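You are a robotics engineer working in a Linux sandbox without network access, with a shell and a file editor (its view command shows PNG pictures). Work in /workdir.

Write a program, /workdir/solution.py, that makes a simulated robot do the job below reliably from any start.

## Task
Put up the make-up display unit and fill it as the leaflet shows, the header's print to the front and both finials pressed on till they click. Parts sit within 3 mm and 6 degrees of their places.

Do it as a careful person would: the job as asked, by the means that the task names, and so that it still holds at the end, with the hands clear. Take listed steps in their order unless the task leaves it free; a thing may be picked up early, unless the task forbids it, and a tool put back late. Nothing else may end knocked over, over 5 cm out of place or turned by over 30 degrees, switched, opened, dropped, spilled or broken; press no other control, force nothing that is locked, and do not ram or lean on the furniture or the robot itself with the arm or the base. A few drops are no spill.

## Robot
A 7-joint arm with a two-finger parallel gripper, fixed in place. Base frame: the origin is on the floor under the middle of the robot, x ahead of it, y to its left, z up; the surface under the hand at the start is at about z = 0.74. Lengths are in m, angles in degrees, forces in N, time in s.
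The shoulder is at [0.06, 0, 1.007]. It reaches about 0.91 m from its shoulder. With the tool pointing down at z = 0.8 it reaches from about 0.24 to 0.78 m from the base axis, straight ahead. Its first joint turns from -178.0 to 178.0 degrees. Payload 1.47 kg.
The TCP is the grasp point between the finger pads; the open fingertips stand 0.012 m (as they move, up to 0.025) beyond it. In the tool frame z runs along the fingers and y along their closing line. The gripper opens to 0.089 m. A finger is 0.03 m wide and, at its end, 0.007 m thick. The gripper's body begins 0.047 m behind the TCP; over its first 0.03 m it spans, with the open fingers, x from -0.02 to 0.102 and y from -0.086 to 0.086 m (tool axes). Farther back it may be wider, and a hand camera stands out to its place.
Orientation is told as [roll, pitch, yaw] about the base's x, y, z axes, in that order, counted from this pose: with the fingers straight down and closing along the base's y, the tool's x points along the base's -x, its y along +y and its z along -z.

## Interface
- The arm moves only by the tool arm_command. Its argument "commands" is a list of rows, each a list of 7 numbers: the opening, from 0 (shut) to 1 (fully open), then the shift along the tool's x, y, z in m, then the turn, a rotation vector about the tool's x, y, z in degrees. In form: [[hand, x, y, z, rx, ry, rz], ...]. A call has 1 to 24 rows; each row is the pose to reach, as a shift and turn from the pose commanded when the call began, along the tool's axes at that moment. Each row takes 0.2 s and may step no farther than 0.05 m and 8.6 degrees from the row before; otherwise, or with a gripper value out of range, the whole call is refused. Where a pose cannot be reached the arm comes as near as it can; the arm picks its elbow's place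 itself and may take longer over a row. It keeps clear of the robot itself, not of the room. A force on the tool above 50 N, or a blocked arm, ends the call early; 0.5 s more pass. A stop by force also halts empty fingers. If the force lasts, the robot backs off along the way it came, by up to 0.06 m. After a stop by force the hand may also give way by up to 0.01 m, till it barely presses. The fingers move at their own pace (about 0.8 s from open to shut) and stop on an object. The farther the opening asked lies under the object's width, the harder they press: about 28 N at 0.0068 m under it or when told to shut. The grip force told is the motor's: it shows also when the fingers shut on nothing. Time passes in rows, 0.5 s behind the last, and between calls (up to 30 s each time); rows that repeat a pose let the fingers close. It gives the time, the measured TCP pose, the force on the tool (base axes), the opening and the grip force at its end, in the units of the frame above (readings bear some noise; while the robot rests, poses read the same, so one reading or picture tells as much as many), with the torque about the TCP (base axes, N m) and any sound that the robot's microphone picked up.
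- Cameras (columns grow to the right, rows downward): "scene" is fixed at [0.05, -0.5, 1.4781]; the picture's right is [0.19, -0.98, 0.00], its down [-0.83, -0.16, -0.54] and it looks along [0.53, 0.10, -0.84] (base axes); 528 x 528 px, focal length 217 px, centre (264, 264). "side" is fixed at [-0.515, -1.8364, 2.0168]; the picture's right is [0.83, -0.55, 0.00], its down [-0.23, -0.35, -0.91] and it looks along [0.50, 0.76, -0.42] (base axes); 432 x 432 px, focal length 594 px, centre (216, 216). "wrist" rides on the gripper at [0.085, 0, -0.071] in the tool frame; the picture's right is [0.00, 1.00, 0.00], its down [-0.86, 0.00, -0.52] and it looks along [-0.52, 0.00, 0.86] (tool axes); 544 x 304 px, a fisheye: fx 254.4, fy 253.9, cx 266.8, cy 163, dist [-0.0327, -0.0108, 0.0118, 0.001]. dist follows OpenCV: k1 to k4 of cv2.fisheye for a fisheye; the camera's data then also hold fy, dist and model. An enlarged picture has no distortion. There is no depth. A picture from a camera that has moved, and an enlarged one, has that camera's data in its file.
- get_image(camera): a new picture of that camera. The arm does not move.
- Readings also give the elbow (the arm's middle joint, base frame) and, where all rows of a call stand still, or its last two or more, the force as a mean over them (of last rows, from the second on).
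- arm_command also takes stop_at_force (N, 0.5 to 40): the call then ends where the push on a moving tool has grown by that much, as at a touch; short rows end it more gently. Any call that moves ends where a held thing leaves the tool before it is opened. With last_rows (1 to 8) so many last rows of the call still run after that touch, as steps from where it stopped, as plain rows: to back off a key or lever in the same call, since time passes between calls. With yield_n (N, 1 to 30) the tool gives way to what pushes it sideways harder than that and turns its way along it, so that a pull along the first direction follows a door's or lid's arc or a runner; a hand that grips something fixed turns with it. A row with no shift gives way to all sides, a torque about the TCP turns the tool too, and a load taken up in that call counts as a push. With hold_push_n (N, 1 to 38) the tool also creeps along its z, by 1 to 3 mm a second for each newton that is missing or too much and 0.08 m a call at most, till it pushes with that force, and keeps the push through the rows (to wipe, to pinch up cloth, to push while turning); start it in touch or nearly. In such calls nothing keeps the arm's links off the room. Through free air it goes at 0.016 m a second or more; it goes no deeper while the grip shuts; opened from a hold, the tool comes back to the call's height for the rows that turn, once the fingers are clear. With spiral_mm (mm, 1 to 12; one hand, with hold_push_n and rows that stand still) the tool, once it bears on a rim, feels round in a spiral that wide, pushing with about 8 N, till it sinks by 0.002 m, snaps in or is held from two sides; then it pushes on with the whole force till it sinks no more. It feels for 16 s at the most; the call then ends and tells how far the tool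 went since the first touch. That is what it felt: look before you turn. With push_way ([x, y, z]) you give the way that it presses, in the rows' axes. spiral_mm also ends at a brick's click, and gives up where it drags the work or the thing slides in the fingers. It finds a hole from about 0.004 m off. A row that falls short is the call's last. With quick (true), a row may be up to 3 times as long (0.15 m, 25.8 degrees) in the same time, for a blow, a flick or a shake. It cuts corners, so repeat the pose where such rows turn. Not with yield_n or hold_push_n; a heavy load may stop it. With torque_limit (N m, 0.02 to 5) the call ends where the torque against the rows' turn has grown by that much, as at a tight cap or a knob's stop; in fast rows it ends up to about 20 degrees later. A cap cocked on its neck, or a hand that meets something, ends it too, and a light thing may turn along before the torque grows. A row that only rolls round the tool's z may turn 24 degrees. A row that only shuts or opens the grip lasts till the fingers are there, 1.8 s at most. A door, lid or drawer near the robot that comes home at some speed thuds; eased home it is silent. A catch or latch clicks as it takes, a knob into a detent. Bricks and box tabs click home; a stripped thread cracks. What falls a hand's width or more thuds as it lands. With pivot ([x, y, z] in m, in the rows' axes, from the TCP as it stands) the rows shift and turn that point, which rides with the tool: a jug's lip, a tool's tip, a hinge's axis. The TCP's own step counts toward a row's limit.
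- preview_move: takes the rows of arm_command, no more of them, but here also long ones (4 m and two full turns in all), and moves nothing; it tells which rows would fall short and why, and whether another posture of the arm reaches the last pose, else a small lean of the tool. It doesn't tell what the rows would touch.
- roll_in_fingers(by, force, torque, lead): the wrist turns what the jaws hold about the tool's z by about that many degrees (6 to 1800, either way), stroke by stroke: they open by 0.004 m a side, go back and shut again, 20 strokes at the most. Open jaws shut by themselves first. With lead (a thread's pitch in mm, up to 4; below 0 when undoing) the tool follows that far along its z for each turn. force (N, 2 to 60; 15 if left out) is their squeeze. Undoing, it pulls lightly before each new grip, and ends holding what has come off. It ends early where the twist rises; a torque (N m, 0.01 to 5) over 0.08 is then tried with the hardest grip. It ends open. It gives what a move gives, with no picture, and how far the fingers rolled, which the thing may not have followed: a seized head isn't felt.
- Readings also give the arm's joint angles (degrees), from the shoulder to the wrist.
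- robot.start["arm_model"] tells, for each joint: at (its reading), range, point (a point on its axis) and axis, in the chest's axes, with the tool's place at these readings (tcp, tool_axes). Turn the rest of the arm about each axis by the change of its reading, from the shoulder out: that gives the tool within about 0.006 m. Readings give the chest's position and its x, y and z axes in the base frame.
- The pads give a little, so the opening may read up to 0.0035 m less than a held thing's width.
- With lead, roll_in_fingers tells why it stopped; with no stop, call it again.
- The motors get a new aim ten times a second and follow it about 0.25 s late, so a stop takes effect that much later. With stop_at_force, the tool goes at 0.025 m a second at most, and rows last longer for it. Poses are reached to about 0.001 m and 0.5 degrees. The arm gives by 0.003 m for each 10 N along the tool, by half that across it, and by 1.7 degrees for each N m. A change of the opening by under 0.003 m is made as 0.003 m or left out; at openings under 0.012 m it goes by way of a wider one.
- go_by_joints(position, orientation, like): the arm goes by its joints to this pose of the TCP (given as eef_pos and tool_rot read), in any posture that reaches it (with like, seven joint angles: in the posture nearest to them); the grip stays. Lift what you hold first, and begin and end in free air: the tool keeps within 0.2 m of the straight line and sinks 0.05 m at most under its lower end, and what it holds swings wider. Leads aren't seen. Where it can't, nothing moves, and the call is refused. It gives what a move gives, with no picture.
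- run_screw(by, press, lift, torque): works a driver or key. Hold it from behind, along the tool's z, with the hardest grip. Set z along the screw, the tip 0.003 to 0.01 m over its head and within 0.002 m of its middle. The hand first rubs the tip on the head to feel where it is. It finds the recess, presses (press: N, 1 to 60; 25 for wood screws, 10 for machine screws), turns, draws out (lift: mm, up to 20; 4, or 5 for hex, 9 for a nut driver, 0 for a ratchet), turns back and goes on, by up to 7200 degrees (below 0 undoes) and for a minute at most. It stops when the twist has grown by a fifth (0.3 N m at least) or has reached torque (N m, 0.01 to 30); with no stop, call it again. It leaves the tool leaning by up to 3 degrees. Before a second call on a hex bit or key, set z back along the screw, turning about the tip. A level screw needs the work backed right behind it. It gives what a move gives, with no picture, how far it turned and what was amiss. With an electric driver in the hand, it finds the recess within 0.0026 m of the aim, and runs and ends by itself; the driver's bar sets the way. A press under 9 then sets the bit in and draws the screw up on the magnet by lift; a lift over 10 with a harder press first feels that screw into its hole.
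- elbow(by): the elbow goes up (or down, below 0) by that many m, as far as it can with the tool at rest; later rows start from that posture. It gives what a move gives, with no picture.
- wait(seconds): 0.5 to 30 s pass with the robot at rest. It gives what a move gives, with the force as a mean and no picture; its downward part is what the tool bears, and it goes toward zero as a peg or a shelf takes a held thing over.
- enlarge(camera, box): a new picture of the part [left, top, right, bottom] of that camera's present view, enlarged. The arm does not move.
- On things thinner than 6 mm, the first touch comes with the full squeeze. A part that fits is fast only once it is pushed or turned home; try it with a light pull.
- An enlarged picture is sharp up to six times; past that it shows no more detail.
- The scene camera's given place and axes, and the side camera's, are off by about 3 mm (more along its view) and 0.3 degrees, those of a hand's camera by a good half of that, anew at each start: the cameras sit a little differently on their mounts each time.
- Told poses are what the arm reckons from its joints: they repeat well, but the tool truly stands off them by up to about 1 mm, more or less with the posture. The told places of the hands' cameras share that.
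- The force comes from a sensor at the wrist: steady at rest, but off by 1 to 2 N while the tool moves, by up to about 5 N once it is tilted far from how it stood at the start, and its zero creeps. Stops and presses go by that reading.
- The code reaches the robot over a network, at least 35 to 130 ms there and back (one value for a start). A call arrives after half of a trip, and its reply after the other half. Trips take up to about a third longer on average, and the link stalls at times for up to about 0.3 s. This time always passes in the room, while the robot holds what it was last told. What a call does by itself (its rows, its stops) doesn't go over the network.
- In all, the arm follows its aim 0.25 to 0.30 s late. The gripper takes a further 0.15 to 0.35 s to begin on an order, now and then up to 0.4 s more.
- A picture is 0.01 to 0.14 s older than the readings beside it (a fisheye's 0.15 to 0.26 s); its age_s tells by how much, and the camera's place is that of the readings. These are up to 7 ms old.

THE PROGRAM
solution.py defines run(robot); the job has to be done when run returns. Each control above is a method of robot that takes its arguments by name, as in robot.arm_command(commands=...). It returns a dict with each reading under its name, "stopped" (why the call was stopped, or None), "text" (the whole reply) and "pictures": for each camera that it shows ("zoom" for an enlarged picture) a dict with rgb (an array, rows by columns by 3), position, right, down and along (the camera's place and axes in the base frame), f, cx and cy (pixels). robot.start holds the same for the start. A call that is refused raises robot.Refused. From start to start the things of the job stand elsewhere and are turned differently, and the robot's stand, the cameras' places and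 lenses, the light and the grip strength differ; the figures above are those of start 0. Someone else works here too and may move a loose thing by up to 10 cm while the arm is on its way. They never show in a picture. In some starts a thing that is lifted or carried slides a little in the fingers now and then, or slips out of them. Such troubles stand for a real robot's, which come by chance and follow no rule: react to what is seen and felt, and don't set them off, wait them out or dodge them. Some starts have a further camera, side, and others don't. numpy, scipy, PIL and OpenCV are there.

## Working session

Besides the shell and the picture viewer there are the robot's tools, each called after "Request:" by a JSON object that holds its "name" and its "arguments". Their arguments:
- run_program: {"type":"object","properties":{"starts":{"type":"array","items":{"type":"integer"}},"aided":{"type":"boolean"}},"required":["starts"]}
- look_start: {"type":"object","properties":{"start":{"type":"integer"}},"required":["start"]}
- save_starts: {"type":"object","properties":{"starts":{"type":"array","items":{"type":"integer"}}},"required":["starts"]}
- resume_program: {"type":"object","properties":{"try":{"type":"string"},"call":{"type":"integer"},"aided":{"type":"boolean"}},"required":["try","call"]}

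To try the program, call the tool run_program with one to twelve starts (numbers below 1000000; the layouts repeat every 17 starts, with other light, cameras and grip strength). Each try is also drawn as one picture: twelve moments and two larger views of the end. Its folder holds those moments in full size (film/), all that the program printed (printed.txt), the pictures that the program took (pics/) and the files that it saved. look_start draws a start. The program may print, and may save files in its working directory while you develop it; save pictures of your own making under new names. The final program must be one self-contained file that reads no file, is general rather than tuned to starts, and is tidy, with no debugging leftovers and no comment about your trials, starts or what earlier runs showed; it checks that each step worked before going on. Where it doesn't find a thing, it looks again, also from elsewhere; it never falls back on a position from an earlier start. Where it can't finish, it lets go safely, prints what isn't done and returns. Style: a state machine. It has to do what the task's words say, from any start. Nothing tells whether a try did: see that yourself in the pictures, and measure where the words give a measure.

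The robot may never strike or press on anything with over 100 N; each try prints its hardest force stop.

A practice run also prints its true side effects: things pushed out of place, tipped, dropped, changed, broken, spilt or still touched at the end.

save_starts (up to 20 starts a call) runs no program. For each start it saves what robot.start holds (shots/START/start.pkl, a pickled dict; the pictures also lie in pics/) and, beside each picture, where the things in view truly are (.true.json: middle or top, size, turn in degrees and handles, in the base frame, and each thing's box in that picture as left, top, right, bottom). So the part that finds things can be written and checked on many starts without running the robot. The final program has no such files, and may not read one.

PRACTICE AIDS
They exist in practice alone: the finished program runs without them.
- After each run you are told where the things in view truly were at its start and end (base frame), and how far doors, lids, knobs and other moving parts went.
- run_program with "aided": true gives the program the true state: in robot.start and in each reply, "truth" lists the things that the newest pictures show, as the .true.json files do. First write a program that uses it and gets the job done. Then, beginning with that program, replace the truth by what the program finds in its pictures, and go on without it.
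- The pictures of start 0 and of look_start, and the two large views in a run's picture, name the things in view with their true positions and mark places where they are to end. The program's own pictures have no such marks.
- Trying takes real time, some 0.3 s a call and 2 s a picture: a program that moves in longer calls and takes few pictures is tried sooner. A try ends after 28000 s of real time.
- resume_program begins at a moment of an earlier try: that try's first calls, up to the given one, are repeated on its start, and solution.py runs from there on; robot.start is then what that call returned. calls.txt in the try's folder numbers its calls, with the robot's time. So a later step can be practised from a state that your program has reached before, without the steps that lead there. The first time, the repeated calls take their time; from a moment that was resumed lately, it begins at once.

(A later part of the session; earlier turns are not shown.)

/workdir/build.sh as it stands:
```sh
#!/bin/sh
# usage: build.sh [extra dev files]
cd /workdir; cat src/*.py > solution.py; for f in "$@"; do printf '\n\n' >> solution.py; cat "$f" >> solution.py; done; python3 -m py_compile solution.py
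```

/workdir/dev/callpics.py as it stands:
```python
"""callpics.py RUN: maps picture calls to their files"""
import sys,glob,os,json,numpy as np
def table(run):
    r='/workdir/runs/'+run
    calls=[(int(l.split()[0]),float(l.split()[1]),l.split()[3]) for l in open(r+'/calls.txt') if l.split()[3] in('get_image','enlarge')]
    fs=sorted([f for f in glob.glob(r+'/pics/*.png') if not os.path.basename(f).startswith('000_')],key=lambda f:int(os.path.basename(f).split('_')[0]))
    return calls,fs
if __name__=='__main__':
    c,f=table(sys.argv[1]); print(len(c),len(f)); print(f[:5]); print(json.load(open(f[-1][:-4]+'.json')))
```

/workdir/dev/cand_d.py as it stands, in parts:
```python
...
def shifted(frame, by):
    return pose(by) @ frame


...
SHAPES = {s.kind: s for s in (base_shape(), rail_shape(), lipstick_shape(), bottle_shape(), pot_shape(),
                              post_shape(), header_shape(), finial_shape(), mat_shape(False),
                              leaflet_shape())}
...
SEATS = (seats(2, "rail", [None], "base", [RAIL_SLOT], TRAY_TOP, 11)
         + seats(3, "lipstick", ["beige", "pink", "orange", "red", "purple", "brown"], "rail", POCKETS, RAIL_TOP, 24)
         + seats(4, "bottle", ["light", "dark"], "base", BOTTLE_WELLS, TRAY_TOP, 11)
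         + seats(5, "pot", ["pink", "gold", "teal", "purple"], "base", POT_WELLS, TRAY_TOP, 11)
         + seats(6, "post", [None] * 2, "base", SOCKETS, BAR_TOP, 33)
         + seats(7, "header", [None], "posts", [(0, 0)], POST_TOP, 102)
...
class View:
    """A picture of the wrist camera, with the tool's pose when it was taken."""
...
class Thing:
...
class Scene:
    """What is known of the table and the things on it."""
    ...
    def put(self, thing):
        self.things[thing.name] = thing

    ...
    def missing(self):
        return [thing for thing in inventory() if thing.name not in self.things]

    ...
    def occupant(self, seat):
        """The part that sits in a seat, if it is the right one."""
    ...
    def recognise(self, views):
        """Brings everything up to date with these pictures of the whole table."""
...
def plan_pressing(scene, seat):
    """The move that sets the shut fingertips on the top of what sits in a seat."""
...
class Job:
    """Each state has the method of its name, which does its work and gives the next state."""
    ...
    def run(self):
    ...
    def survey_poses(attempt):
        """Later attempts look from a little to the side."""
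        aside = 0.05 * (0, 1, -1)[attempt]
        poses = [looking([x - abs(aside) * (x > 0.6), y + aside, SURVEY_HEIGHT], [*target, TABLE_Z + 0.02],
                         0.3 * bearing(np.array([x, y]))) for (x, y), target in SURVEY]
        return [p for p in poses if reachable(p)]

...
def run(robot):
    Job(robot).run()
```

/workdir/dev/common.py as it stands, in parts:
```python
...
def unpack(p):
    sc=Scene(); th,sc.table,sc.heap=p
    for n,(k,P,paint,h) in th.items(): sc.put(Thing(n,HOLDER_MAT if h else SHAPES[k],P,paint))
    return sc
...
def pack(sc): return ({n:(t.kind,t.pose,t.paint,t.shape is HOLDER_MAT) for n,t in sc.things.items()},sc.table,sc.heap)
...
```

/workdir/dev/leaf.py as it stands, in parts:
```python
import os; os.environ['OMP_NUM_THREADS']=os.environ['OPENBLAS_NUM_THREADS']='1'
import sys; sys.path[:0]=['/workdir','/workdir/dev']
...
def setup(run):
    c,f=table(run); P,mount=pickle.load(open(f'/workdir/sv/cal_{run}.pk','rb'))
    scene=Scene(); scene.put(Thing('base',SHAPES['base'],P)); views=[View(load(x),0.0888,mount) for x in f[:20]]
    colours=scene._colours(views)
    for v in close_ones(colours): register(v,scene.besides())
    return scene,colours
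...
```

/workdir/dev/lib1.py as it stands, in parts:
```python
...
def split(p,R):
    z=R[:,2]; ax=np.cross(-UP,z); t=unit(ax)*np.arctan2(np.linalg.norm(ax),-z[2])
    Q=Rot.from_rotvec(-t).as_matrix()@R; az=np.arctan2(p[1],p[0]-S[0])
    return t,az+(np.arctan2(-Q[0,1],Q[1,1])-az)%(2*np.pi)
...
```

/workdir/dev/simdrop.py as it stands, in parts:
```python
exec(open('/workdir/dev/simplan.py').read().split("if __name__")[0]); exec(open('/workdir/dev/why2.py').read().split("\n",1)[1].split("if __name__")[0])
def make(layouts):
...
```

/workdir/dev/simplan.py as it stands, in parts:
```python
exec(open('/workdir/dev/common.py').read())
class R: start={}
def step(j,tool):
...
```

```bash
cd /workdir && cat > dev/full.py <<'E'
"""full.py: whole first survey + simulated plan on the saved runs (env RUNS)"""
import os; os.environ['OMP_NUM_THREADS']=os.environ['OPENBLAS_NUM_THREADS']='1'
import sys; sys.path[:0]=['/workdir','/workdir/dev']
exec(open('/workdir/dev/simplan.py').read().split("if __name__")[0])
from callpics import table
from multiprocessing import Pool
cv2.setNumThreads(1)
def load(f):
    j=json.load(open(f[:-4]+'.json')); j['rgb']=cv2.imread(f)[...,::-1].copy(); return j
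def one(run):
    c,f=table(run); P,mount=pickle.load(open(f'/workdir/sv/cal_{run}.pk','rb')); t0=time.time()
    cache=f'/workdir/sv/full_{run}.pk'
    if os.environ.get('CACHED') and os.path.exists(cache): sc=unpack(pickle.load(open(cache,'rb')))
    else:
        sc=Scene(); sc.put(Thing('base',SHAPES['base'],P)); sc.recognise([View(load(x),0.0888,mount) for x in f[:20]])
        pickle.dump(pack(sc),open(cache,'wb'))
    miss=[t.name for t in sc.missing()]; t1=time.time()
    j=Job(R()); j.scene=sc; j.clicked={s.name for s in SEATS}; out=[]; tool=Job.survey_poses(0)[2]
    for _ in range(40):
        r=step(j,tool)
        if not r: break
        m,txt=r; tool=shifted(m.place,0.04*Z)
        if m.mark<float(os.environ.get('M',4)) or not m.seat or 'NOR' in txt or m.hold.lean>15 or m.thing.kind=='header': out.append(txt)
    return f"{run} L{int(run.split('start')[1])%17} {t1-t0:.0f}s+{time.time()-t1:.0f}s missing {miss} UNDONE {[x.name for x in SEATS if not sc.occupant(x)]} {[x.name for x in SEATS[-2:] if sc.occupant(x) and not plan_pressing(sc,x)]} "+'; '.join(out)
if __name__=='__main__':
    R.Refused=KeyError
    runs=[os.path.basename(d) for d in sorted(glob.glob('/workdir/runs/'+os.environ['RUNS']))]
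    with Pool(2) as p:
        for s in p.imap(one,runs): print(s,flush=True)
E
RUNS='04[345]*' python3 dev/full.py
```

```text
043_start1020 L0 54s+15s missing [] UNDONE [] [] header m9.6 l0
043_start1021 L1 56s+21s missing [] UNDONE [] [] light bottle>up m3.4 l45; purple pot>up m9.4 l15; header m9.5 l0
043_start1022 L2 62s+15s missing [] UNDONE [] [] beige lipstick>up m4.5 l90; header m9.7 l0
043_start1023 L3 73s+16s missing [] UNDONE [] [] red lipstick>up m5.4 l60; header m5.7 l15
043_start1024 L4 69s+17s missing [] UNDONE [] [] brown lipstick>up m5.0 l75; purple lipstick>up m-0.7 l60; header m12.8 l0
043_start1025 L5 59s+24s missing [] UNDONE [] [] red lipstick>up m-2.4 l75; orange lipstick>down m5.8 l105; orange lipstick>up m5.8 l45; gold pot>up m10.2 l15; header m12.2 l0
044_start1026 L6 52s+14s missing [] UNDONE [] [] purple lipstick>up m5.0 l75; right post m4.2 l30; header m8.7 l15
044_start1027 L7 84s+18s missing [] UNDONE [] [] pink lipstick>up m5.2 l75; dark bottle>up m4.5 l60; header m12.0 l0
044_start1028 L8 51s+31s missing [] UNDONE [] [] pink lipstick>up m5.4 l60; orange lipstick>up m4.0 l60; beige lipstick>down m-4.6 l135; beige lipstick m2.7 l30; header m5.9 l15
044_start1029 L9 63s+20s missing [] UNDONE [] [] orange lipstick>down m6.0 l105; orange lipstick>up m6.0 l45; teal pot m3.7 l0; header m12.1 l0
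044_start1030 L10 55s+11s missing [] UNDONE [] [] header m7.9 l15
044_start1031 L11 58s+18s missing [] UNDONE [] [] red lipstick>up m5.9 l75; purple lipstick>up m3.7 l75; light bottle>up m5.4 l60; header m12.3 l0
045_start1032 L12 50s+16s missing [] UNDONE [] [] light bottle>up m5.4 l60; header m12.4 l0
Still running in the background as job /tmp/bash_jobs.1000/d9c5da454a6c (pid 9152).
```

```bash
tail -4 /tmp/bash_jobs.1000/d9c5da454a6c/stdout; cat /tmp/bash_jobs.1000/d9c5da454a6c/stderr; cd /workdir; cat src/50_reach.py | sed -n 60,205p
```

```text
045_start1033 L13 54s+25s missing [] UNDONE [] [] brown lipstick>up m1.6 l75; purple lipstick>down m5.8 l105; purple lipstick>up m5.8 l60; right post>up m12.9 l0; gold pot>up m4.4 l30; header m12.3 l0
045_start1034 L14 50s+19s missing [] UNDONE [] [] beige lipstick>down m6.0 l105; beige lipstick m2.6 l30; pink pot>up m11.6 l15; header m11.8 l0
045_start1035 L15 54s+14s missing [] UNDONE [] [] dark bottle>up m5.3 l60; header m12.2 l0
045_start1036 L16 49s+34s missing [] UNDONE [] [] orange lipstick>up m5.9 l75; red lipstick>down m5.8 l90; red lipstick>up m5.8 l45; beige lipstick>down m5.8 l105; beige lipstick>up m5.8 l60; pink pot m3.6 l0; header m9.7 l0
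    lean = swing(-Z, tool[:3, 2])
    least = bearing(place_of(tool) - SHOULDER) - posture(tool).angles[6]
    return lean, least + (bearing((turn(-lean) @ tool)[:3, 1]) - 90 - least) % 360


def line(start, goal, step, angle):
    """Poses on the straight way to a goal, without the start."""
    (lean_a, twist_a), (lean_b, twist_b) = lean_and_twist(start), lean_and_twist(goal)
    way = place_of(goal) - place_of(start)
    count = int(max(np.linalg.norm(way) / step, np.hypot(np.linalg.norm(lean_b - lean_a), twist_b - twist_a) / angle))
    s = np.arange(1, count + 2) / (count + 1)
    return shifted(leaning(lean_a + np.outer(s, lean_b - lean_a), twist_a + s * (twist_b - twist_a)),
                   place_of(start) + np.outer(s, way))


def looking(eye, target, top):
    """The tool pose that has the camera at eye looking at target, with the picture's top toward a bearing."""
    along = unit(np.subtract(target, eye))
    right = unit(np.cross(along, heading(top)))
    return pose(eye, np.column_stack([right, np.cross(along, right), along])) @ inverse(CAMERA_MOUNT)


# --------------------------------------------------------- room for the hand

CELL = 0.001
MAP = np.array([[0.1, -0.8], [1.15, 0.8]])
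# Room to the side and underneath (mm) and what having it is worth. The first is a must.
GRADES = [(1, 1, 0), (2.5, 1.2, 3), (4, 1.2, 2), (7, 1.5, 1.2), (11, 2, 0.6)]
BODY_ROOM = 4 * MM  # more room under all but the fingers
LEAST_ROOM, TRAVEL_ROOM, LADEN_ROOM = (11, 10), (22, 20), (22, 38)  # a held thing may come to hang lower
OVER_LOOSE = TABLE_Z + 0.105  # the empty hand passes over loose things wherever they may have been put
WRIST_RADIUS = 0.065


def cells(points):
    return np.clip(np.rint((points[..., :2] - MAP[0]) / CELL), 0, np.rint((MAP[1] - MAP[0]) / CELL)).astype(np.int32)


@lru_cache(maxsize=100)
def top_view(thing):
    """The cells that a thing covers and the heights of its top there."""
    low, high = cells(thing.corners.min(0) - CELL), cells(thing.corners.max(0) + CELL) + 1
    grid = np.moveaxis(np.mgrid[low[0]:high[0], low[1]:high[1]], 0, -1) * CELL + MAP[0]
    back, sky = inverse(thing.pose), 2.0
    starts = apply(back, np.c_[grid.reshape(-1, 2), np.full(grid.size // 2, sky)])
    heights = sky - thing.shape.first_hit(starts, -back[:3, 2])
    return np.s_[low[0]:high[0], low[1]:high[1]], heights.reshape(grid.shape[:2]).astype(np.float32)


@lru_cache(maxsize=None)
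def surface(shape):
    """Points all over a shape, closer together near its origin's level."""
    points = []
    for s in shape.solids:
        step = np.clip(0.06 * (abs(s.centre[2]) + s.half.max()), 3.5 * MM, 10 * MM)
        ticks = [np.linspace(-1, 1, int(2 * h / step) + 2) for h in s.half]
        grid = np.stack(np.meshgrid(*ticks), -1).reshape(-1, 3)
        grid = grid[np.abs(grid).max(1) == 1]
        if s.round:
            grid[:, :2] /= np.maximum(np.hypot(*grid.T[:2]), 1)[:, None]
        points.append(s.centre + s.half * grid)
    points = np.vstack(points)
    return points[shape.distance(points) > -0.2 * MM]


@lru_cache(maxsize=None)
def hand_points(opening, shut):
    """Points on the hand as it goes from one opening to another."""
    fingers = surface(hand_shape(shut))
    return np.vstack([surface(hand_shape(opening)), fingers[fingers[:, 2] > -0.015]])


class Relief:
    """How high things stand over each spot of the table. What is above that has a free way up."""

    def __init__(self, scene, *left_out):
        heights = np.full(cells(MAP[1]) + 1, TABLE_Z, np.float32)
        np.maximum.at(heights, tuple(cells(scene.heap).T), scene.heap[:, 2])
        heights = cv2.dilate(heights, np.ones((round(HEAP_CELL / CELL),) * 2))
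        for thing in scene.besides(*left_out):
            window, top = top_view(thing)
            heights[window] = np.maximum(heights[window], top)
        self._grown = {0: heights}

    def grown(self, radius):
        """The heights with everything widened by a radius in mm."""
        if radius not in self._grown:
            known = max(r for r in self._grown if r < radius)
            more = min(radius - known, 6)
            ticks = np.arange(-int(more), int(more) + 1)
            disc = np.hypot(ticks, ticks[:, None]) <= more + 0.3
            self._grown[known + more] = cv2.dilate(self._grown[known], disc.astype(np.uint8))
            return self.grown(radius)
        return self._grown[radius]

    def lack(self, tools, points, rooms, extra=0.0):
        """For each room (side, under) and pose: by how much the points would have to rise to have it."""
        maps, out = [self.grown(side) for side, *_ in rooms], []
        for chunk in np.array_split(tools, len(tools) // 100 + 1):
            world = apply(chunk, points)
            index = cells(world) @ np.array([maps[0].shape[1], 1], np.int32)
            out.append([(heights.take(index) - world[..., 2] + extra).max(-1) + room[1] * MM
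                        for heights, room in zip(maps, rooms)])
        return np.concatenate(out, axis=1)

    def grade(self, tools, points):
        """A mark for the room that the hand has at these poses; -inf where it has none."""
        roomy = self.lack(tools, points, GRADES, BODY_ROOM * (points[:, 2] < -0.02)) < 0
        wrists = posture(tools).wrist
        free = wrists[:, 2] - WRIST_RADIUS > self.grown(50)[tuple(cells(wrists).T)]
        return np.where(roomy[0] & free, np.array(GRADES)[:, 2] @ roomy, -np.inf)

    def route(self, start, goal, points, laden):
        """Poses from above the start to above the goal that take the points over everything; or None."""
        middle = (place_of(start) + place_of(goal)) / 2
        (_, twist_a), (_, twist_b) = lean_and_twist(start), lean_and_twist(goal)
        detours = [shifted(leaning(np.zeros(3), (twist_a + twist_b) / 2),
                           heading(bearing(middle)) * out + middle[2] * Z) for out in (0.5, 0.6, 0.42)]
        best, best_want = None, np.inf
        for stops in [[start, goal]] + [[start, detour, goal] for detour in detours]:
            path = np.concatenate([start[None]] + [line(a, b, 0.012, 4) for a, b in zip(stops, stops[1:])])
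            path, want = self._raised(path, points, laden)
            if want < best_want - 3 * MM and np.abs(np.diff(posture(path).angles, axis=0)).max() < 45:
                best, best_want = path, want
            if best_want < 3 * MM:
                break
        return best

    def _raised(self, path, points, laden):
        """The path with as much of the wanted room as the arm's reach allows, and how much is missing on average."""
        needed, wanted = self.lack(path, points, [LEAST_ROOM, LADEN_ROOM if laden else TRAVEL_ROOM])
        if not laden:
            wanted = np.maximum(wanted, OVER_LOOSE - apply(path, points)[..., 2].min(-1))
        low, high = (arch(path[:, 2, 3] + np.maximum(rise, 0)) for rise in (needed, wanted))
        tiers = shifted(path, (np.linspace(high, low, 8) - path[:, 2, 3])[..., None] * Z)
        within_reach = reachable(drawn_in(tiers.reshape(-1, 4, 4))).reshape(len(tiers), -1)
        within_reach[-1, 0] = True
        path = tiers[within_reach.argmax(0), np.arange(len(path))]
        return path, (high - path[:, 2, 3]).mean() if within_reach.any(0).all() else np.inf


def arch(heights):
    """The lowest curve without a dip that lies over the heights."""
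    i, j, k = np.ogrid[(slice(len(heights)),) * 3]
    chords = heights[j] + (heights[k] - heights[j]) * (i - j) / np.maximum(k - j, 1)
    return np.where((j <= i) & (i <= k), chords, 0).max((1, 2))
```

```bash
cd /workdir && ./build.sh && cp solution.py dev/final_c.py && rm -rf dev/src_c && cp -r src dev/src_c && python3 -m pyflakes solution.py 2>&1 | head; python3 -c "
for n in (86492,170013,170003,170004,170005,170008,170016): print(n,n%17)"; df -h /workdir | tail -1
```

```text
python3.13: No module named pyflakes
86492 13
170013 13
170003 3
170004 4
170005 5
170008 8
170016 16
/dev/vda        252G   17G   65G  21% /
```

Request:
{"name": "run_program", "arguments": {"starts": [86492,170013,170003,170004,170005,170008,170016]}}

```text
start 86492: the program ran to its end; ended at 877 s after 618 calls; force stops 0; side effects: none; picture: runs/058_start86492/film.png
truly, at the start (base frame, m): tester unit base middle [0.482, -0.07, 0.763], turned -90.0 degrees; lipstick rail middle [0.529, 0.227, 0.764], turned 1.0 degrees; beige tester lipstick middle [0.58, 0.103, 0.785], turned -39.0 degrees; pink tester lipstick middle [0.376, 0.242, 0.785], turned 10.0 degrees; orange tester lipstick middle [0.422, 0.369, 0.777], turned 100.0 degrees; red tester lipstick middle [0.541, 0.108, 0.785], turned 147.0 degrees; purple tester lipstick middle [0.317, 0.164, 0.749], turned 4.0 degrees; brown tester lipstick middle [0.635, 0.162, 0.749], turned 10.0 degrees; pink shadow pot middle [0.379, -0.404, 0.758], turned 87.0 degrees; gold shadow pot middle [0.602, -0.507, 0.758], turned -153.0 degrees; teal shadow pot middle [0.436, -0.463, 0.76], turned -91.0 degrees; purple shadow pot middle [0.449, -0.379, 0.76], turned 163.0 degrees; light foundation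 bottle middle [0.554, -0.327, 0.792], turned 5.0 degrees; dark foundation bottle middle [0.353, -0.314, 0.784], turned -163.0 degrees; grooved post middle [0.528, -0.262, 0.818], turned -91.0 degrees; grooved post middle [0.526, -0.462, 0.818], turned -91.0 degrees
truly, at the end (base frame, m): tester unit base middle [0.482, -0.07, 0.763], turned -90.0 degrees; lipstick rail middle [0.478, -0.071, 0.769], turned -90.0 degrees; beige tester lipstick middle [0.478, -0.001, 0.798], turned 0.0 degrees; pink tester lipstick middle [0.478, -0.029, 0.798], turned -90.0 degrees; orange tester lipstick middle [0.478, -0.057, 0.798], turned 1.0 degrees; red tester lipstick middle [0.478, -0.085, 0.798], turned 1.0 degrees; purple tester lipstick middle [0.478, -0.113, 0.798], turned -178.0 degrees; brown tester lipstick middle [0.478, -0.141, 0.798], turned 90.0 degrees; pink shadow pot middle [0.418, 0.02, 0.766], turned -96.0 degrees; gold shadow pot middle [0.418, -0.04, 0.766], turned -134.0 degrees; teal shadow pot middle [0.418, -0.101, 0.766], turned -42.0 degrees; purple shadow pot middle [0.419, -0.16, 0.766], turned -126.0 degrees; light foundation bottle middle [0.478, 0.04, 0.797], turned 108.0 degrees; dark foundation bottle middle [0.478, -0.179, 0.797], turned 175.0 degrees; grooved post middle [0.55, 0.035, 0.823], turned -90.0 degrees; grooved post middle [0.55, -0.176, 0.823], turned -90.0 degrees
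carry: the arm didn't get where it should (stopped in row 1: the held thing left the tool; the commanded pose is now the measured one)
The display unit is up and filled.

start 170013: the program ran to its end; ended at 928 s after 638 calls; force stops 0; side effects: none; picture: runs/058_start170013/film.png
truly, at the start (base frame, m): tester unit base middle [0.482, -0.07, 0.763], turned -90.0 degrees; lipstick rail middle [0.529, 0.227, 0.764], turned 1.0 degrees; beige tester lipstick middle [0.58, 0.103, 0.785], turned -39.0 degrees; pink tester lipstick middle [0.376, 0.242, 0.785], turned 10.0 degrees; orange tester lipstick middle [0.422, 0.369, 0.777], turned 100.0 degrees; red tester lipstick middle [0.541, 0.108, 0.785], turned 147.0 degrees; purple tester lipstick middle [0.317, 0.164, 0.749], turned 4.0 degrees; brown tester lipstick middle [0.635, 0.162, 0.749], turned 10.0 degrees; pink shadow pot middle [0.379, -0.404, 0.758], turned 87.0 degrees; gold shadow pot middle [0.602, -0.507, 0.758], turned -153.0 degrees; teal shadow pot middle [0.436, -0.463, 0.76], turned -91.0 degrees; purple shadow pot middle [0.449, -0.379, 0.76], turned 163.0 degrees; light foundation bottle middle [0.554, -0.327, 0.792], turned 5.0 degrees; dark foundation bottle middle [0.353, -0.314, 0.784], turned -163.0 degrees; grooved post middle [0.528, -0.262, 0.818], turned -91.0 degrees; grooved post middle [0.526, -0.462, 0.818], turned -91.0 degrees
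truly, at the end (base frame, m): tester unit base middle [0.482, -0.07, 0.763], turned -90.0 degrees; lipstick rail middle [0.479, -0.071, 0.769], turned -90.0 degrees; beige tester lipstick middle [0.479, 0.0, 0.798], turned 0.0 degrees; pink tester lipstick middle [0.479, -0.029, 0.798], turned -90.0 degrees; orange tester lipstick middle [0.478, -0.057, 0.798], turned 0.0 degrees; red tester lipstick middle [0.479, -0.085, 0.798], turned -1.0 degrees; purple tester lipstick middle [0.479, -0.113, 0.798], turned 90.0 degrees; brown tester lipstick middle [0.479, -0.141, 0.798], turned 90.0 degrees; pink shadow pot middle [0.417, 0.019, 0.766], turned -91.0 degrees; gold shadow pot middle [0.418, -0.041, 0.766], turned -135.0 degrees; teal shadow pot middle [0.419, -0.1, 0.766], turned -36.0 degrees; purple shadow pot middle [0.419, -0.16, 0.766], turned -172.0 degrees; light foundation bottle middle [0.478, 0.039, 0.797], turned 111.0 degrees; dark foundation bottle middle [0.479, -0.18, 0.797], turned 161.0 degrees; grooved post middle [0.55, 0.035, 0.823], turned -90.0 degrees; grooved post middle [0.55, -0.175, 0.823], turned -90.0 degrees
carry: the arm didn't get where it should (stopped in row 6: the held thing left the tool; the commanded pose is now the measured one)
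The display unit is up and filled.

start 170003: the program ran to its end; ended at 792 s after 545 calls; force stops 0; side effects: none; picture: runs/058_start170003/film.png
truly, at the start (base frame, m): tester unit base middle [0.669, -0.029, 0.763], turned -90.0 degrees; lipstick rail middle [0.527, 0.272, 0.764], turned -145.0 degrees; beige tester lipstick middle [0.609, 0.402, 0.785], turned 71.0 degrees; pink tester lipstick middle [0.657, 0.328, 0.785], turned -141.0 degrees; orange tester lipstick middle [0.659, 0.17, 0.785], turned 6.0 degrees; red tester lipstick middle [0.458, 0.417, 0.749], turned -99.0 degrees; purple tester lipstick middle [0.686, 0.28, 0.785], turned 82.0 degrees; brown tester lipstick middle [0.696, 0.396, 0.785], turned 62.0 degrees; pink shadow pot middle [0.643, -0.295, 0.76], turned 9.0 degrees; gold shadow pot middle [0.519, -0.202, 0.76], turned 120.0 degrees; teal shadow pot middle [0.508, -0.392, 0.758], turned -90.0 degrees; purple shadow pot middle [0.567, -0.276, 0.76], turned -90.0 degrees; light foundation bottle middle [0.619, -0.353, 0.792], turned -35.0 degrees; dark foundation bottle middle [0.589, -0.223, 0.792], turned 116.0 degrees; grooved post middle [0.657, -0.21, 0.818], turned -90.0 degrees; grooved post middle [0.657, -0.41, 0.818], turned -90.0 degrees
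truly, at the end (base frame, m): tester unit base middle [0.669, -0.029, 0.763], turned -90.0 degrees; lipstick rail middle [0.665, -0.03, 0.769], turned 90.0 degrees; beige tester lipstick middle [0.665, 0.04, 0.798], turned 0.0 degrees; pink tester lipstick middle [0.665, 0.012, 0.798], turned -89.0 degrees; orange tester lipstick middle [0.665, -0.016, 0.798], turned -90.0 degrees; red tester lipstick middle [0.665, -0.044, 0.798], turned -90.0 degrees; purple tester lipstick middle [0.666, -0.072, 0.798], turned 90.0 degrees; brown tester lipstick middle [0.665, -0.1, 0.798], turned 91.0 degrees; pink shadow pot middle [0.605, 0.061, 0.766], turned 118.0 degrees; gold shadow pot middle [0.606, 0.0, 0.766], turned 143.0 degrees; teal shadow pot middle [0.606, -0.06, 0.766], turned -95.0 degrees; purple shadow pot middle [0.606, -0.12, 0.766], turned -92.0 degrees; light foundation bottle middle [0.664, 0.081, 0.797], turned 70.0 degrees; dark foundation bottle middle [0.666, -0.14, 0.797], turned 60.0 degrees; grooved post middle [0.736, 0.076, 0.823], turned -91.0 degrees; grooved post middle [0.738, -0.134, 0.823], turned -90.0 degrees
grasp: the fingers didn't close on the purple pot
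The display unit is up and filled.

start 170004: the program ran to its end; ended at 791 s after 526 calls; force stops 0; side effects: none; picture: runs/058_start170004/film.png
truly, at the start (base frame, m): tester unit base middle [0.435, -0.079, 0.763], turned 5.0 degrees; lipstick rail middle [0.371, 0.23, 0.764], turned 135.0 degrees; beige tester lipstick middle [0.512, 0.258, 0.785], turned -129.0 degrees; pink tester lipstick middle [0.557, 0.101, 0.785], turned -33.0 degrees; orange tester lipstick middle [0.512, 0.213, 0.785], turned -37.0 degrees; red tester lipstick middle [0.507, 0.098, 0.785], turned 32.0 degrees; purple tester lipstick middle [0.633, 0.278, 0.751], turned -118.0 degrees; brown tester lipstick middle [0.566, 0.426, 0.749], turned -1.0 degrees; pink shadow pot middle [0.356, -0.435, 0.758], turned 124.0 degrees; gold shadow pot middle [0.432, -0.241, 0.76], turned -44.0 degrees; teal shadow pot middle [0.438, -0.466, 0.76], turned -177.0 degrees; purple shadow pot middle [0.368, -0.342, 0.76], turned 9.0 degrees; light foundation bottle middle [0.421, -0.348, 0.792], turned 91.0 degrees; dark foundation bottle middle [0.546, -0.272, 0.792], turned -3.0 degrees; grooved post middle [0.507, -0.26, 0.818], turned -90.0 degrees; grooved post middle [0.507, -0.46, 0.818], turned -90.0 degrees
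truly, at the end (base frame, m): tester unit base middle [0.435, -0.079, 0.763], turned 5.0 degrees; lipstick rail middle [0.435, -0.083, 0.769], turned -175.0 degrees; beige tester lipstick middle [0.365, -0.089, 0.798], turned -176.0 degrees; pink tester lipstick middle [0.394, -0.086, 0.798], turned 4.0 degrees; orange tester lipstick middle [0.421, -0.085, 0.798], turned -85.0 degrees; red tester lipstick middle [0.45, -0.082, 0.798], turned 5.0 degrees; purple tester lipstick middle [0.477, -0.08, 0.798], turned 5.0 degrees; brown tester lipstick middle [0.505, -0.077, 0.798], turned -175.0 degrees; pink shadow pot middle [0.351, -0.15, 0.766], turned 75.0 degrees; gold shadow pot middle [0.411, -0.145, 0.766], turned -53.0 degrees; teal shadow pot middle [0.47, -0.141, 0.766], turned 117.0 degrees; purple shadow pot middle [0.53, -0.135, 0.766], turned 3.0 degrees; light foundation bottle middle [0.325, -0.092, 0.797], turned 130.0 degrees; dark foundation bottle middle [0.545, -0.073, 0.797], turned -7.0 degrees; grooved post middle [0.324, -0.019, 0.823], turned 5.0 degrees; grooved post middle [0.534, -0.003, 0.823], turned 4.0 degrees
The display unit is up and filled.

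start 170005: the program ran to its end; ended at 800 s after 565 calls; force stops 0; side effects: none; picture: runs/058_start170005/film.png
truly, at the start (base frame, m): tester unit base middle [0.54, -0.069, 0.763], turned -93.0 degrees; lipstick rail middle [0.468, 0.338, 0.764], turned 95.0 degrees; beige tester lipstick middle [0.607, 0.099, 0.785], turned -11.0 degrees; pink tester lipstick middle [0.532, 0.103, 0.785], turned -175.0 degrees; orange tester lipstick middle [0.348, 0.173, 0.749], turned 9.0 degrees; red tester lipstick middle [0.672, 0.347, 0.768], turned -81.0 degrees; purple tester lipstick middle [0.663, 0.257, 0.777], turned 128.0 degrees; brown tester lipstick middle [0.577, 0.134, 0.785], turned -2.0 degrees; pink shadow pot middle [0.39, -0.345, 0.752], turned -155.0 degrees; gold shadow pot middle [0.512, -0.256, 0.76], turned 162.0 degrees; teal shadow pot middle [0.525, -0.394, 0.76], turned 176.0 degrees; purple shadow pot middle [0.509, -0.321, 0.76], turned 180.0 degrees; light foundation bottle middle [0.453, -0.316, 0.792], turned 149.0 degrees; dark foundation bottle middle [0.59, -0.334, 0.792], turned -11.0 degrees; grooved post middle [0.557, -0.26, 0.818], turned -90.0 degrees; grooved post middle [0.557, -0.46, 0.818], turned -90.0 degrees
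truly, at the end (base frame, m): tester unit base middle [0.54, -0.069, 0.763], turned -93.0 degrees; lipstick rail middle [0.536, -0.069, 0.769], turned -93.0 degrees; beige tester lipstick middle [0.54, 0.001, 0.798], turned -3.0 degrees; pink tester lipstick middle [0.539, -0.028, 0.798], turned 87.0 degrees; orange tester lipstick middle [0.537, -0.056, 0.798], turned -3.0 degrees; red tester lipstick middle [0.536, -0.083, 0.798], turned -93.0 degrees; purple tester lipstick middle [0.535, -0.112, 0.798], turned 87.0 degrees; brown tester lipstick middle [0.533, -0.14, 0.798], turned -93.0 degrees; pink shadow pot middle [0.481, 0.024, 0.766], turned -109.0 degrees; gold shadow pot middle [0.478, -0.036, 0.766], turned -60.0 degrees; teal shadow pot middle [0.475, -0.096, 0.766], turned -85.0 degrees; purple shadow pot middle [0.471, -0.155, 0.766], turned -85.0 degrees; light foundation bottle middle [0.541, 0.041, 0.797], turned -79.0 degrees; dark foundation bottle middle [0.53, -0.178, 0.797], turned -71.0 degrees; grooved post middle [0.613, 0.032, 0.823], turned -93.0 degrees; grooved post middle [0.603, -0.177, 0.823], turned -93.0 degrees
The display unit is up and filled.

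start 170008: the program ran to its end; ended at 955 s after 697 calls; force stops 0; side effects: none; picture: runs/058_start170008/film.png
truly, at the start (base frame, m): tester unit base middle [0.632, -0.02, 0.763], turned -90.0 degrees; lipstick rail middle [0.551, 0.308, 0.764], turned -94.0 degrees; beige tester lipstick middle [0.798, 0.328, 0.754], turned -101.0 degrees; pink tester lipstick middle [0.465, 0.426, 0.749], turned 152.0 degrees; orange tester lipstick middle [0.464, 0.296, 0.749], turned -95.0 degrees; red tester lipstick middle [0.665, 0.228, 0.785], turned 58.0 degrees; purple tester lipstick middle [0.732, 0.231, 0.785], turned -174.0 degrees; brown tester lipstick middle [0.618, 0.255, 0.785], turned 133.0 degrees; pink shadow pot middle [0.492, -0.33, 0.752], turned -37.0 degrees; gold shadow pot middle [0.567, -0.208, 0.76], turned -90.0 degrees; teal shadow pot middle [0.526, -0.4, 0.76], turned -12.0 degrees; purple shadow pot middle [0.567, -0.276, 0.76], turned -90.0 degrees; light foundation bottle middle [0.593, -0.352, 0.792], turned -98.0 degrees; dark foundation bottle middle [0.658, -0.306, 0.792], turned 105.0 degrees; grooved post middle [0.657, -0.21, 0.818], turned -90.0 degrees; grooved post middle [0.657, -0.41, 0.818], turned -90.0 degrees
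truly, at the end (base frame, m): tester unit base middle [0.632, -0.02, 0.763], turned -90.0 degrees; lipstick rail middle [0.628, -0.021, 0.769], turned 90.0 degrees; beige tester lipstick middle [0.629, 0.049, 0.798], turned 180.0 degrees; pink tester lipstick middle [0.629, 0.022, 0.798], turned 90.0 degrees; orange tester lipstick middle [0.629, -0.007, 0.798], turned -90.0 degrees; red tester lipstick middle [0.629, -0.035, 0.798], turned 0.0 degrees; purple tester lipstick middle [0.628, -0.063, 0.798], turned -90.0 degrees; brown tester lipstick middle [0.628, -0.091, 0.798], turned 0.0 degrees; pink shadow pot middle [0.569, 0.07, 0.766], turned -4.0 degrees; gold shadow pot middle [0.568, 0.01, 0.766], turned -57.0 degrees; teal shadow pot middle [0.569, -0.05, 0.766], turned 27.0 degrees; purple shadow pot middle [0.568, -0.111, 0.766], turned -57.0 degrees; light foundation bottle middle [0.628, 0.09, 0.797], turned 13.0 degrees; dark foundation bottle middle [0.628, -0.13, 0.797], turned 57.0 degrees; grooved post middle [0.7, 0.085, 0.823], turned -91.0 degrees; grooved post middle [0.7, -0.125, 0.823], turned -90.0 degrees
grasp: the fingers didn't close on the pink lipstick
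grasp: the hand met something on its way down to the orange lipstick
grasp: the hand met something on its way down to the orange lipstick
carry: the arm didn't get where it should (stopped in row 4: the held thing left the tool; the commanded pose is now the measured one)
The display unit is up and filled.

start 170016: the program ran to its end; ended at 875 s after 592 calls; force stops 0; side effects: none; picture: runs/058_start170016/film.png
truly, at the start (base frame, m): tester unit base middle [0.537, -0.12, 0.763], turned -91.0 degrees; lipstick rail middle [0.457, 0.201, 0.764], turned -92.0 degrees; beige tester lipstick middle [0.362, 0.104, 0.749], turned 110.0 degrees; pink tester lipstick middle [0.643, 0.044, 0.785], turned -148.0 degrees; orange tester lipstick middle [0.564, 0.364, 0.749], turned 13.0 degrees; red tester lipstick middle [0.363, 0.188, 0.749], turned 88.0 degrees; purple tester lipstick middle [0.505, 0.219, 0.785], turned 99.0 degrees; brown tester lipstick middle [0.626, 0.207, 0.785], turned 151.0 degrees; pink shadow pot middle [0.54, -0.458, 0.76], turned 61.0 degrees; gold shadow pot middle [0.482, -0.306, 0.76], turned -92.0 degrees; teal shadow pot middle [0.467, -0.477, 0.76], turned -177.0 degrees; purple shadow pot middle [0.419, -0.367, 0.757], turned 163.0 degrees; light foundation bottle middle [0.512, -0.378, 0.792], turned -23.0 degrees; dark foundation bottle middle [0.583, -0.402, 0.792], turned 158.0 degrees; grooved post middle [0.572, -0.31, 0.818], turned -92.0 degrees; grooved post middle [0.566, -0.51, 0.818], turned -92.0 degrees
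truly, at the end (base frame, m): tester unit base middle [0.537, -0.12, 0.763], turned -91.0 degrees; lipstick rail middle [0.533, -0.12, 0.769], turned 89.0 degrees; beige tester lipstick middle [0.535, -0.051, 0.798], turned 90.0 degrees; pink tester lipstick middle [0.534, -0.078, 0.798], turned 179.0 degrees; orange tester lipstick middle [0.534, -0.107, 0.798], turned -91.0 degrees; red tester lipstick middle [0.533, -0.135, 0.798], turned -90.0 degrees; purple tester lipstick middle [0.533, -0.162, 0.798], turned 89.0 degrees; brown tester lipstick middle [0.533, -0.19, 0.798], turned -1.0 degrees; pink shadow pot middle [0.475, -0.029, 0.766], turned 82.0 degrees; gold shadow pot middle [0.474, -0.088, 0.766], turned -33.0 degrees; teal shadow pot middle [0.473, -0.148, 0.766], turned 86.0 degrees; purple shadow pot middle [0.471, -0.208, 0.766], turned 32.0 degrees; light foundation bottle middle [0.535, -0.009, 0.797], turned -71.0 degrees; dark foundation bottle middle [0.531, -0.229, 0.797], turned 115.0 degrees; grooved post middle [0.607, -0.016, 0.823], turned -91.0 degrees; grooved post middle [0.604, -0.226, 0.823], turned -91.0 degrees
The display unit is up and filled.
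```

```bash
cd /workdir && cat dev/ends2.py; python3 dev/ends2.py '058*'
```

```text
"""ends2.py GLOB: the late view (wide or close) that shows most of the unit, cropped to it"""
import sys,glob,json,os,cv2,numpy as np
ims=[]
for r in sorted(sum((glob.glob('/workdir/runs/'+g) for g in sys.argv[1:]),[])):
    fs=sorted(glob.glob(r+'/pics/*_zoom.json'),key=lambda f:int(os.path.basename(f).split('_')[0]))[-10:]
    pair=[]
    for at in ([0.42,-0.20],[0.55,-0.05]):
        f=min(fs,key=lambda f:np.linalg.norm(np.array(json.load(open(f))['position'][:2])-at))
        pair.append(cv2.resize(cv2.imread(f[:-5]+'.png')[:440,:440],(330,330),interpolation=cv2.INTER_AREA))
    im=np.hstack(pair); cv2.putText(im,os.path.basename(r),(3,325),0,0.55,(0,255,255),2); ims.append(im)
c=2; ims+=[0*ims[0]]*(-len(ims)%c)
cv2.imwrite('/workdir/v/a.png',np.vstack([np.hstack(ims[i:i+c]) for i in range(0,len(ims),c)]))
```

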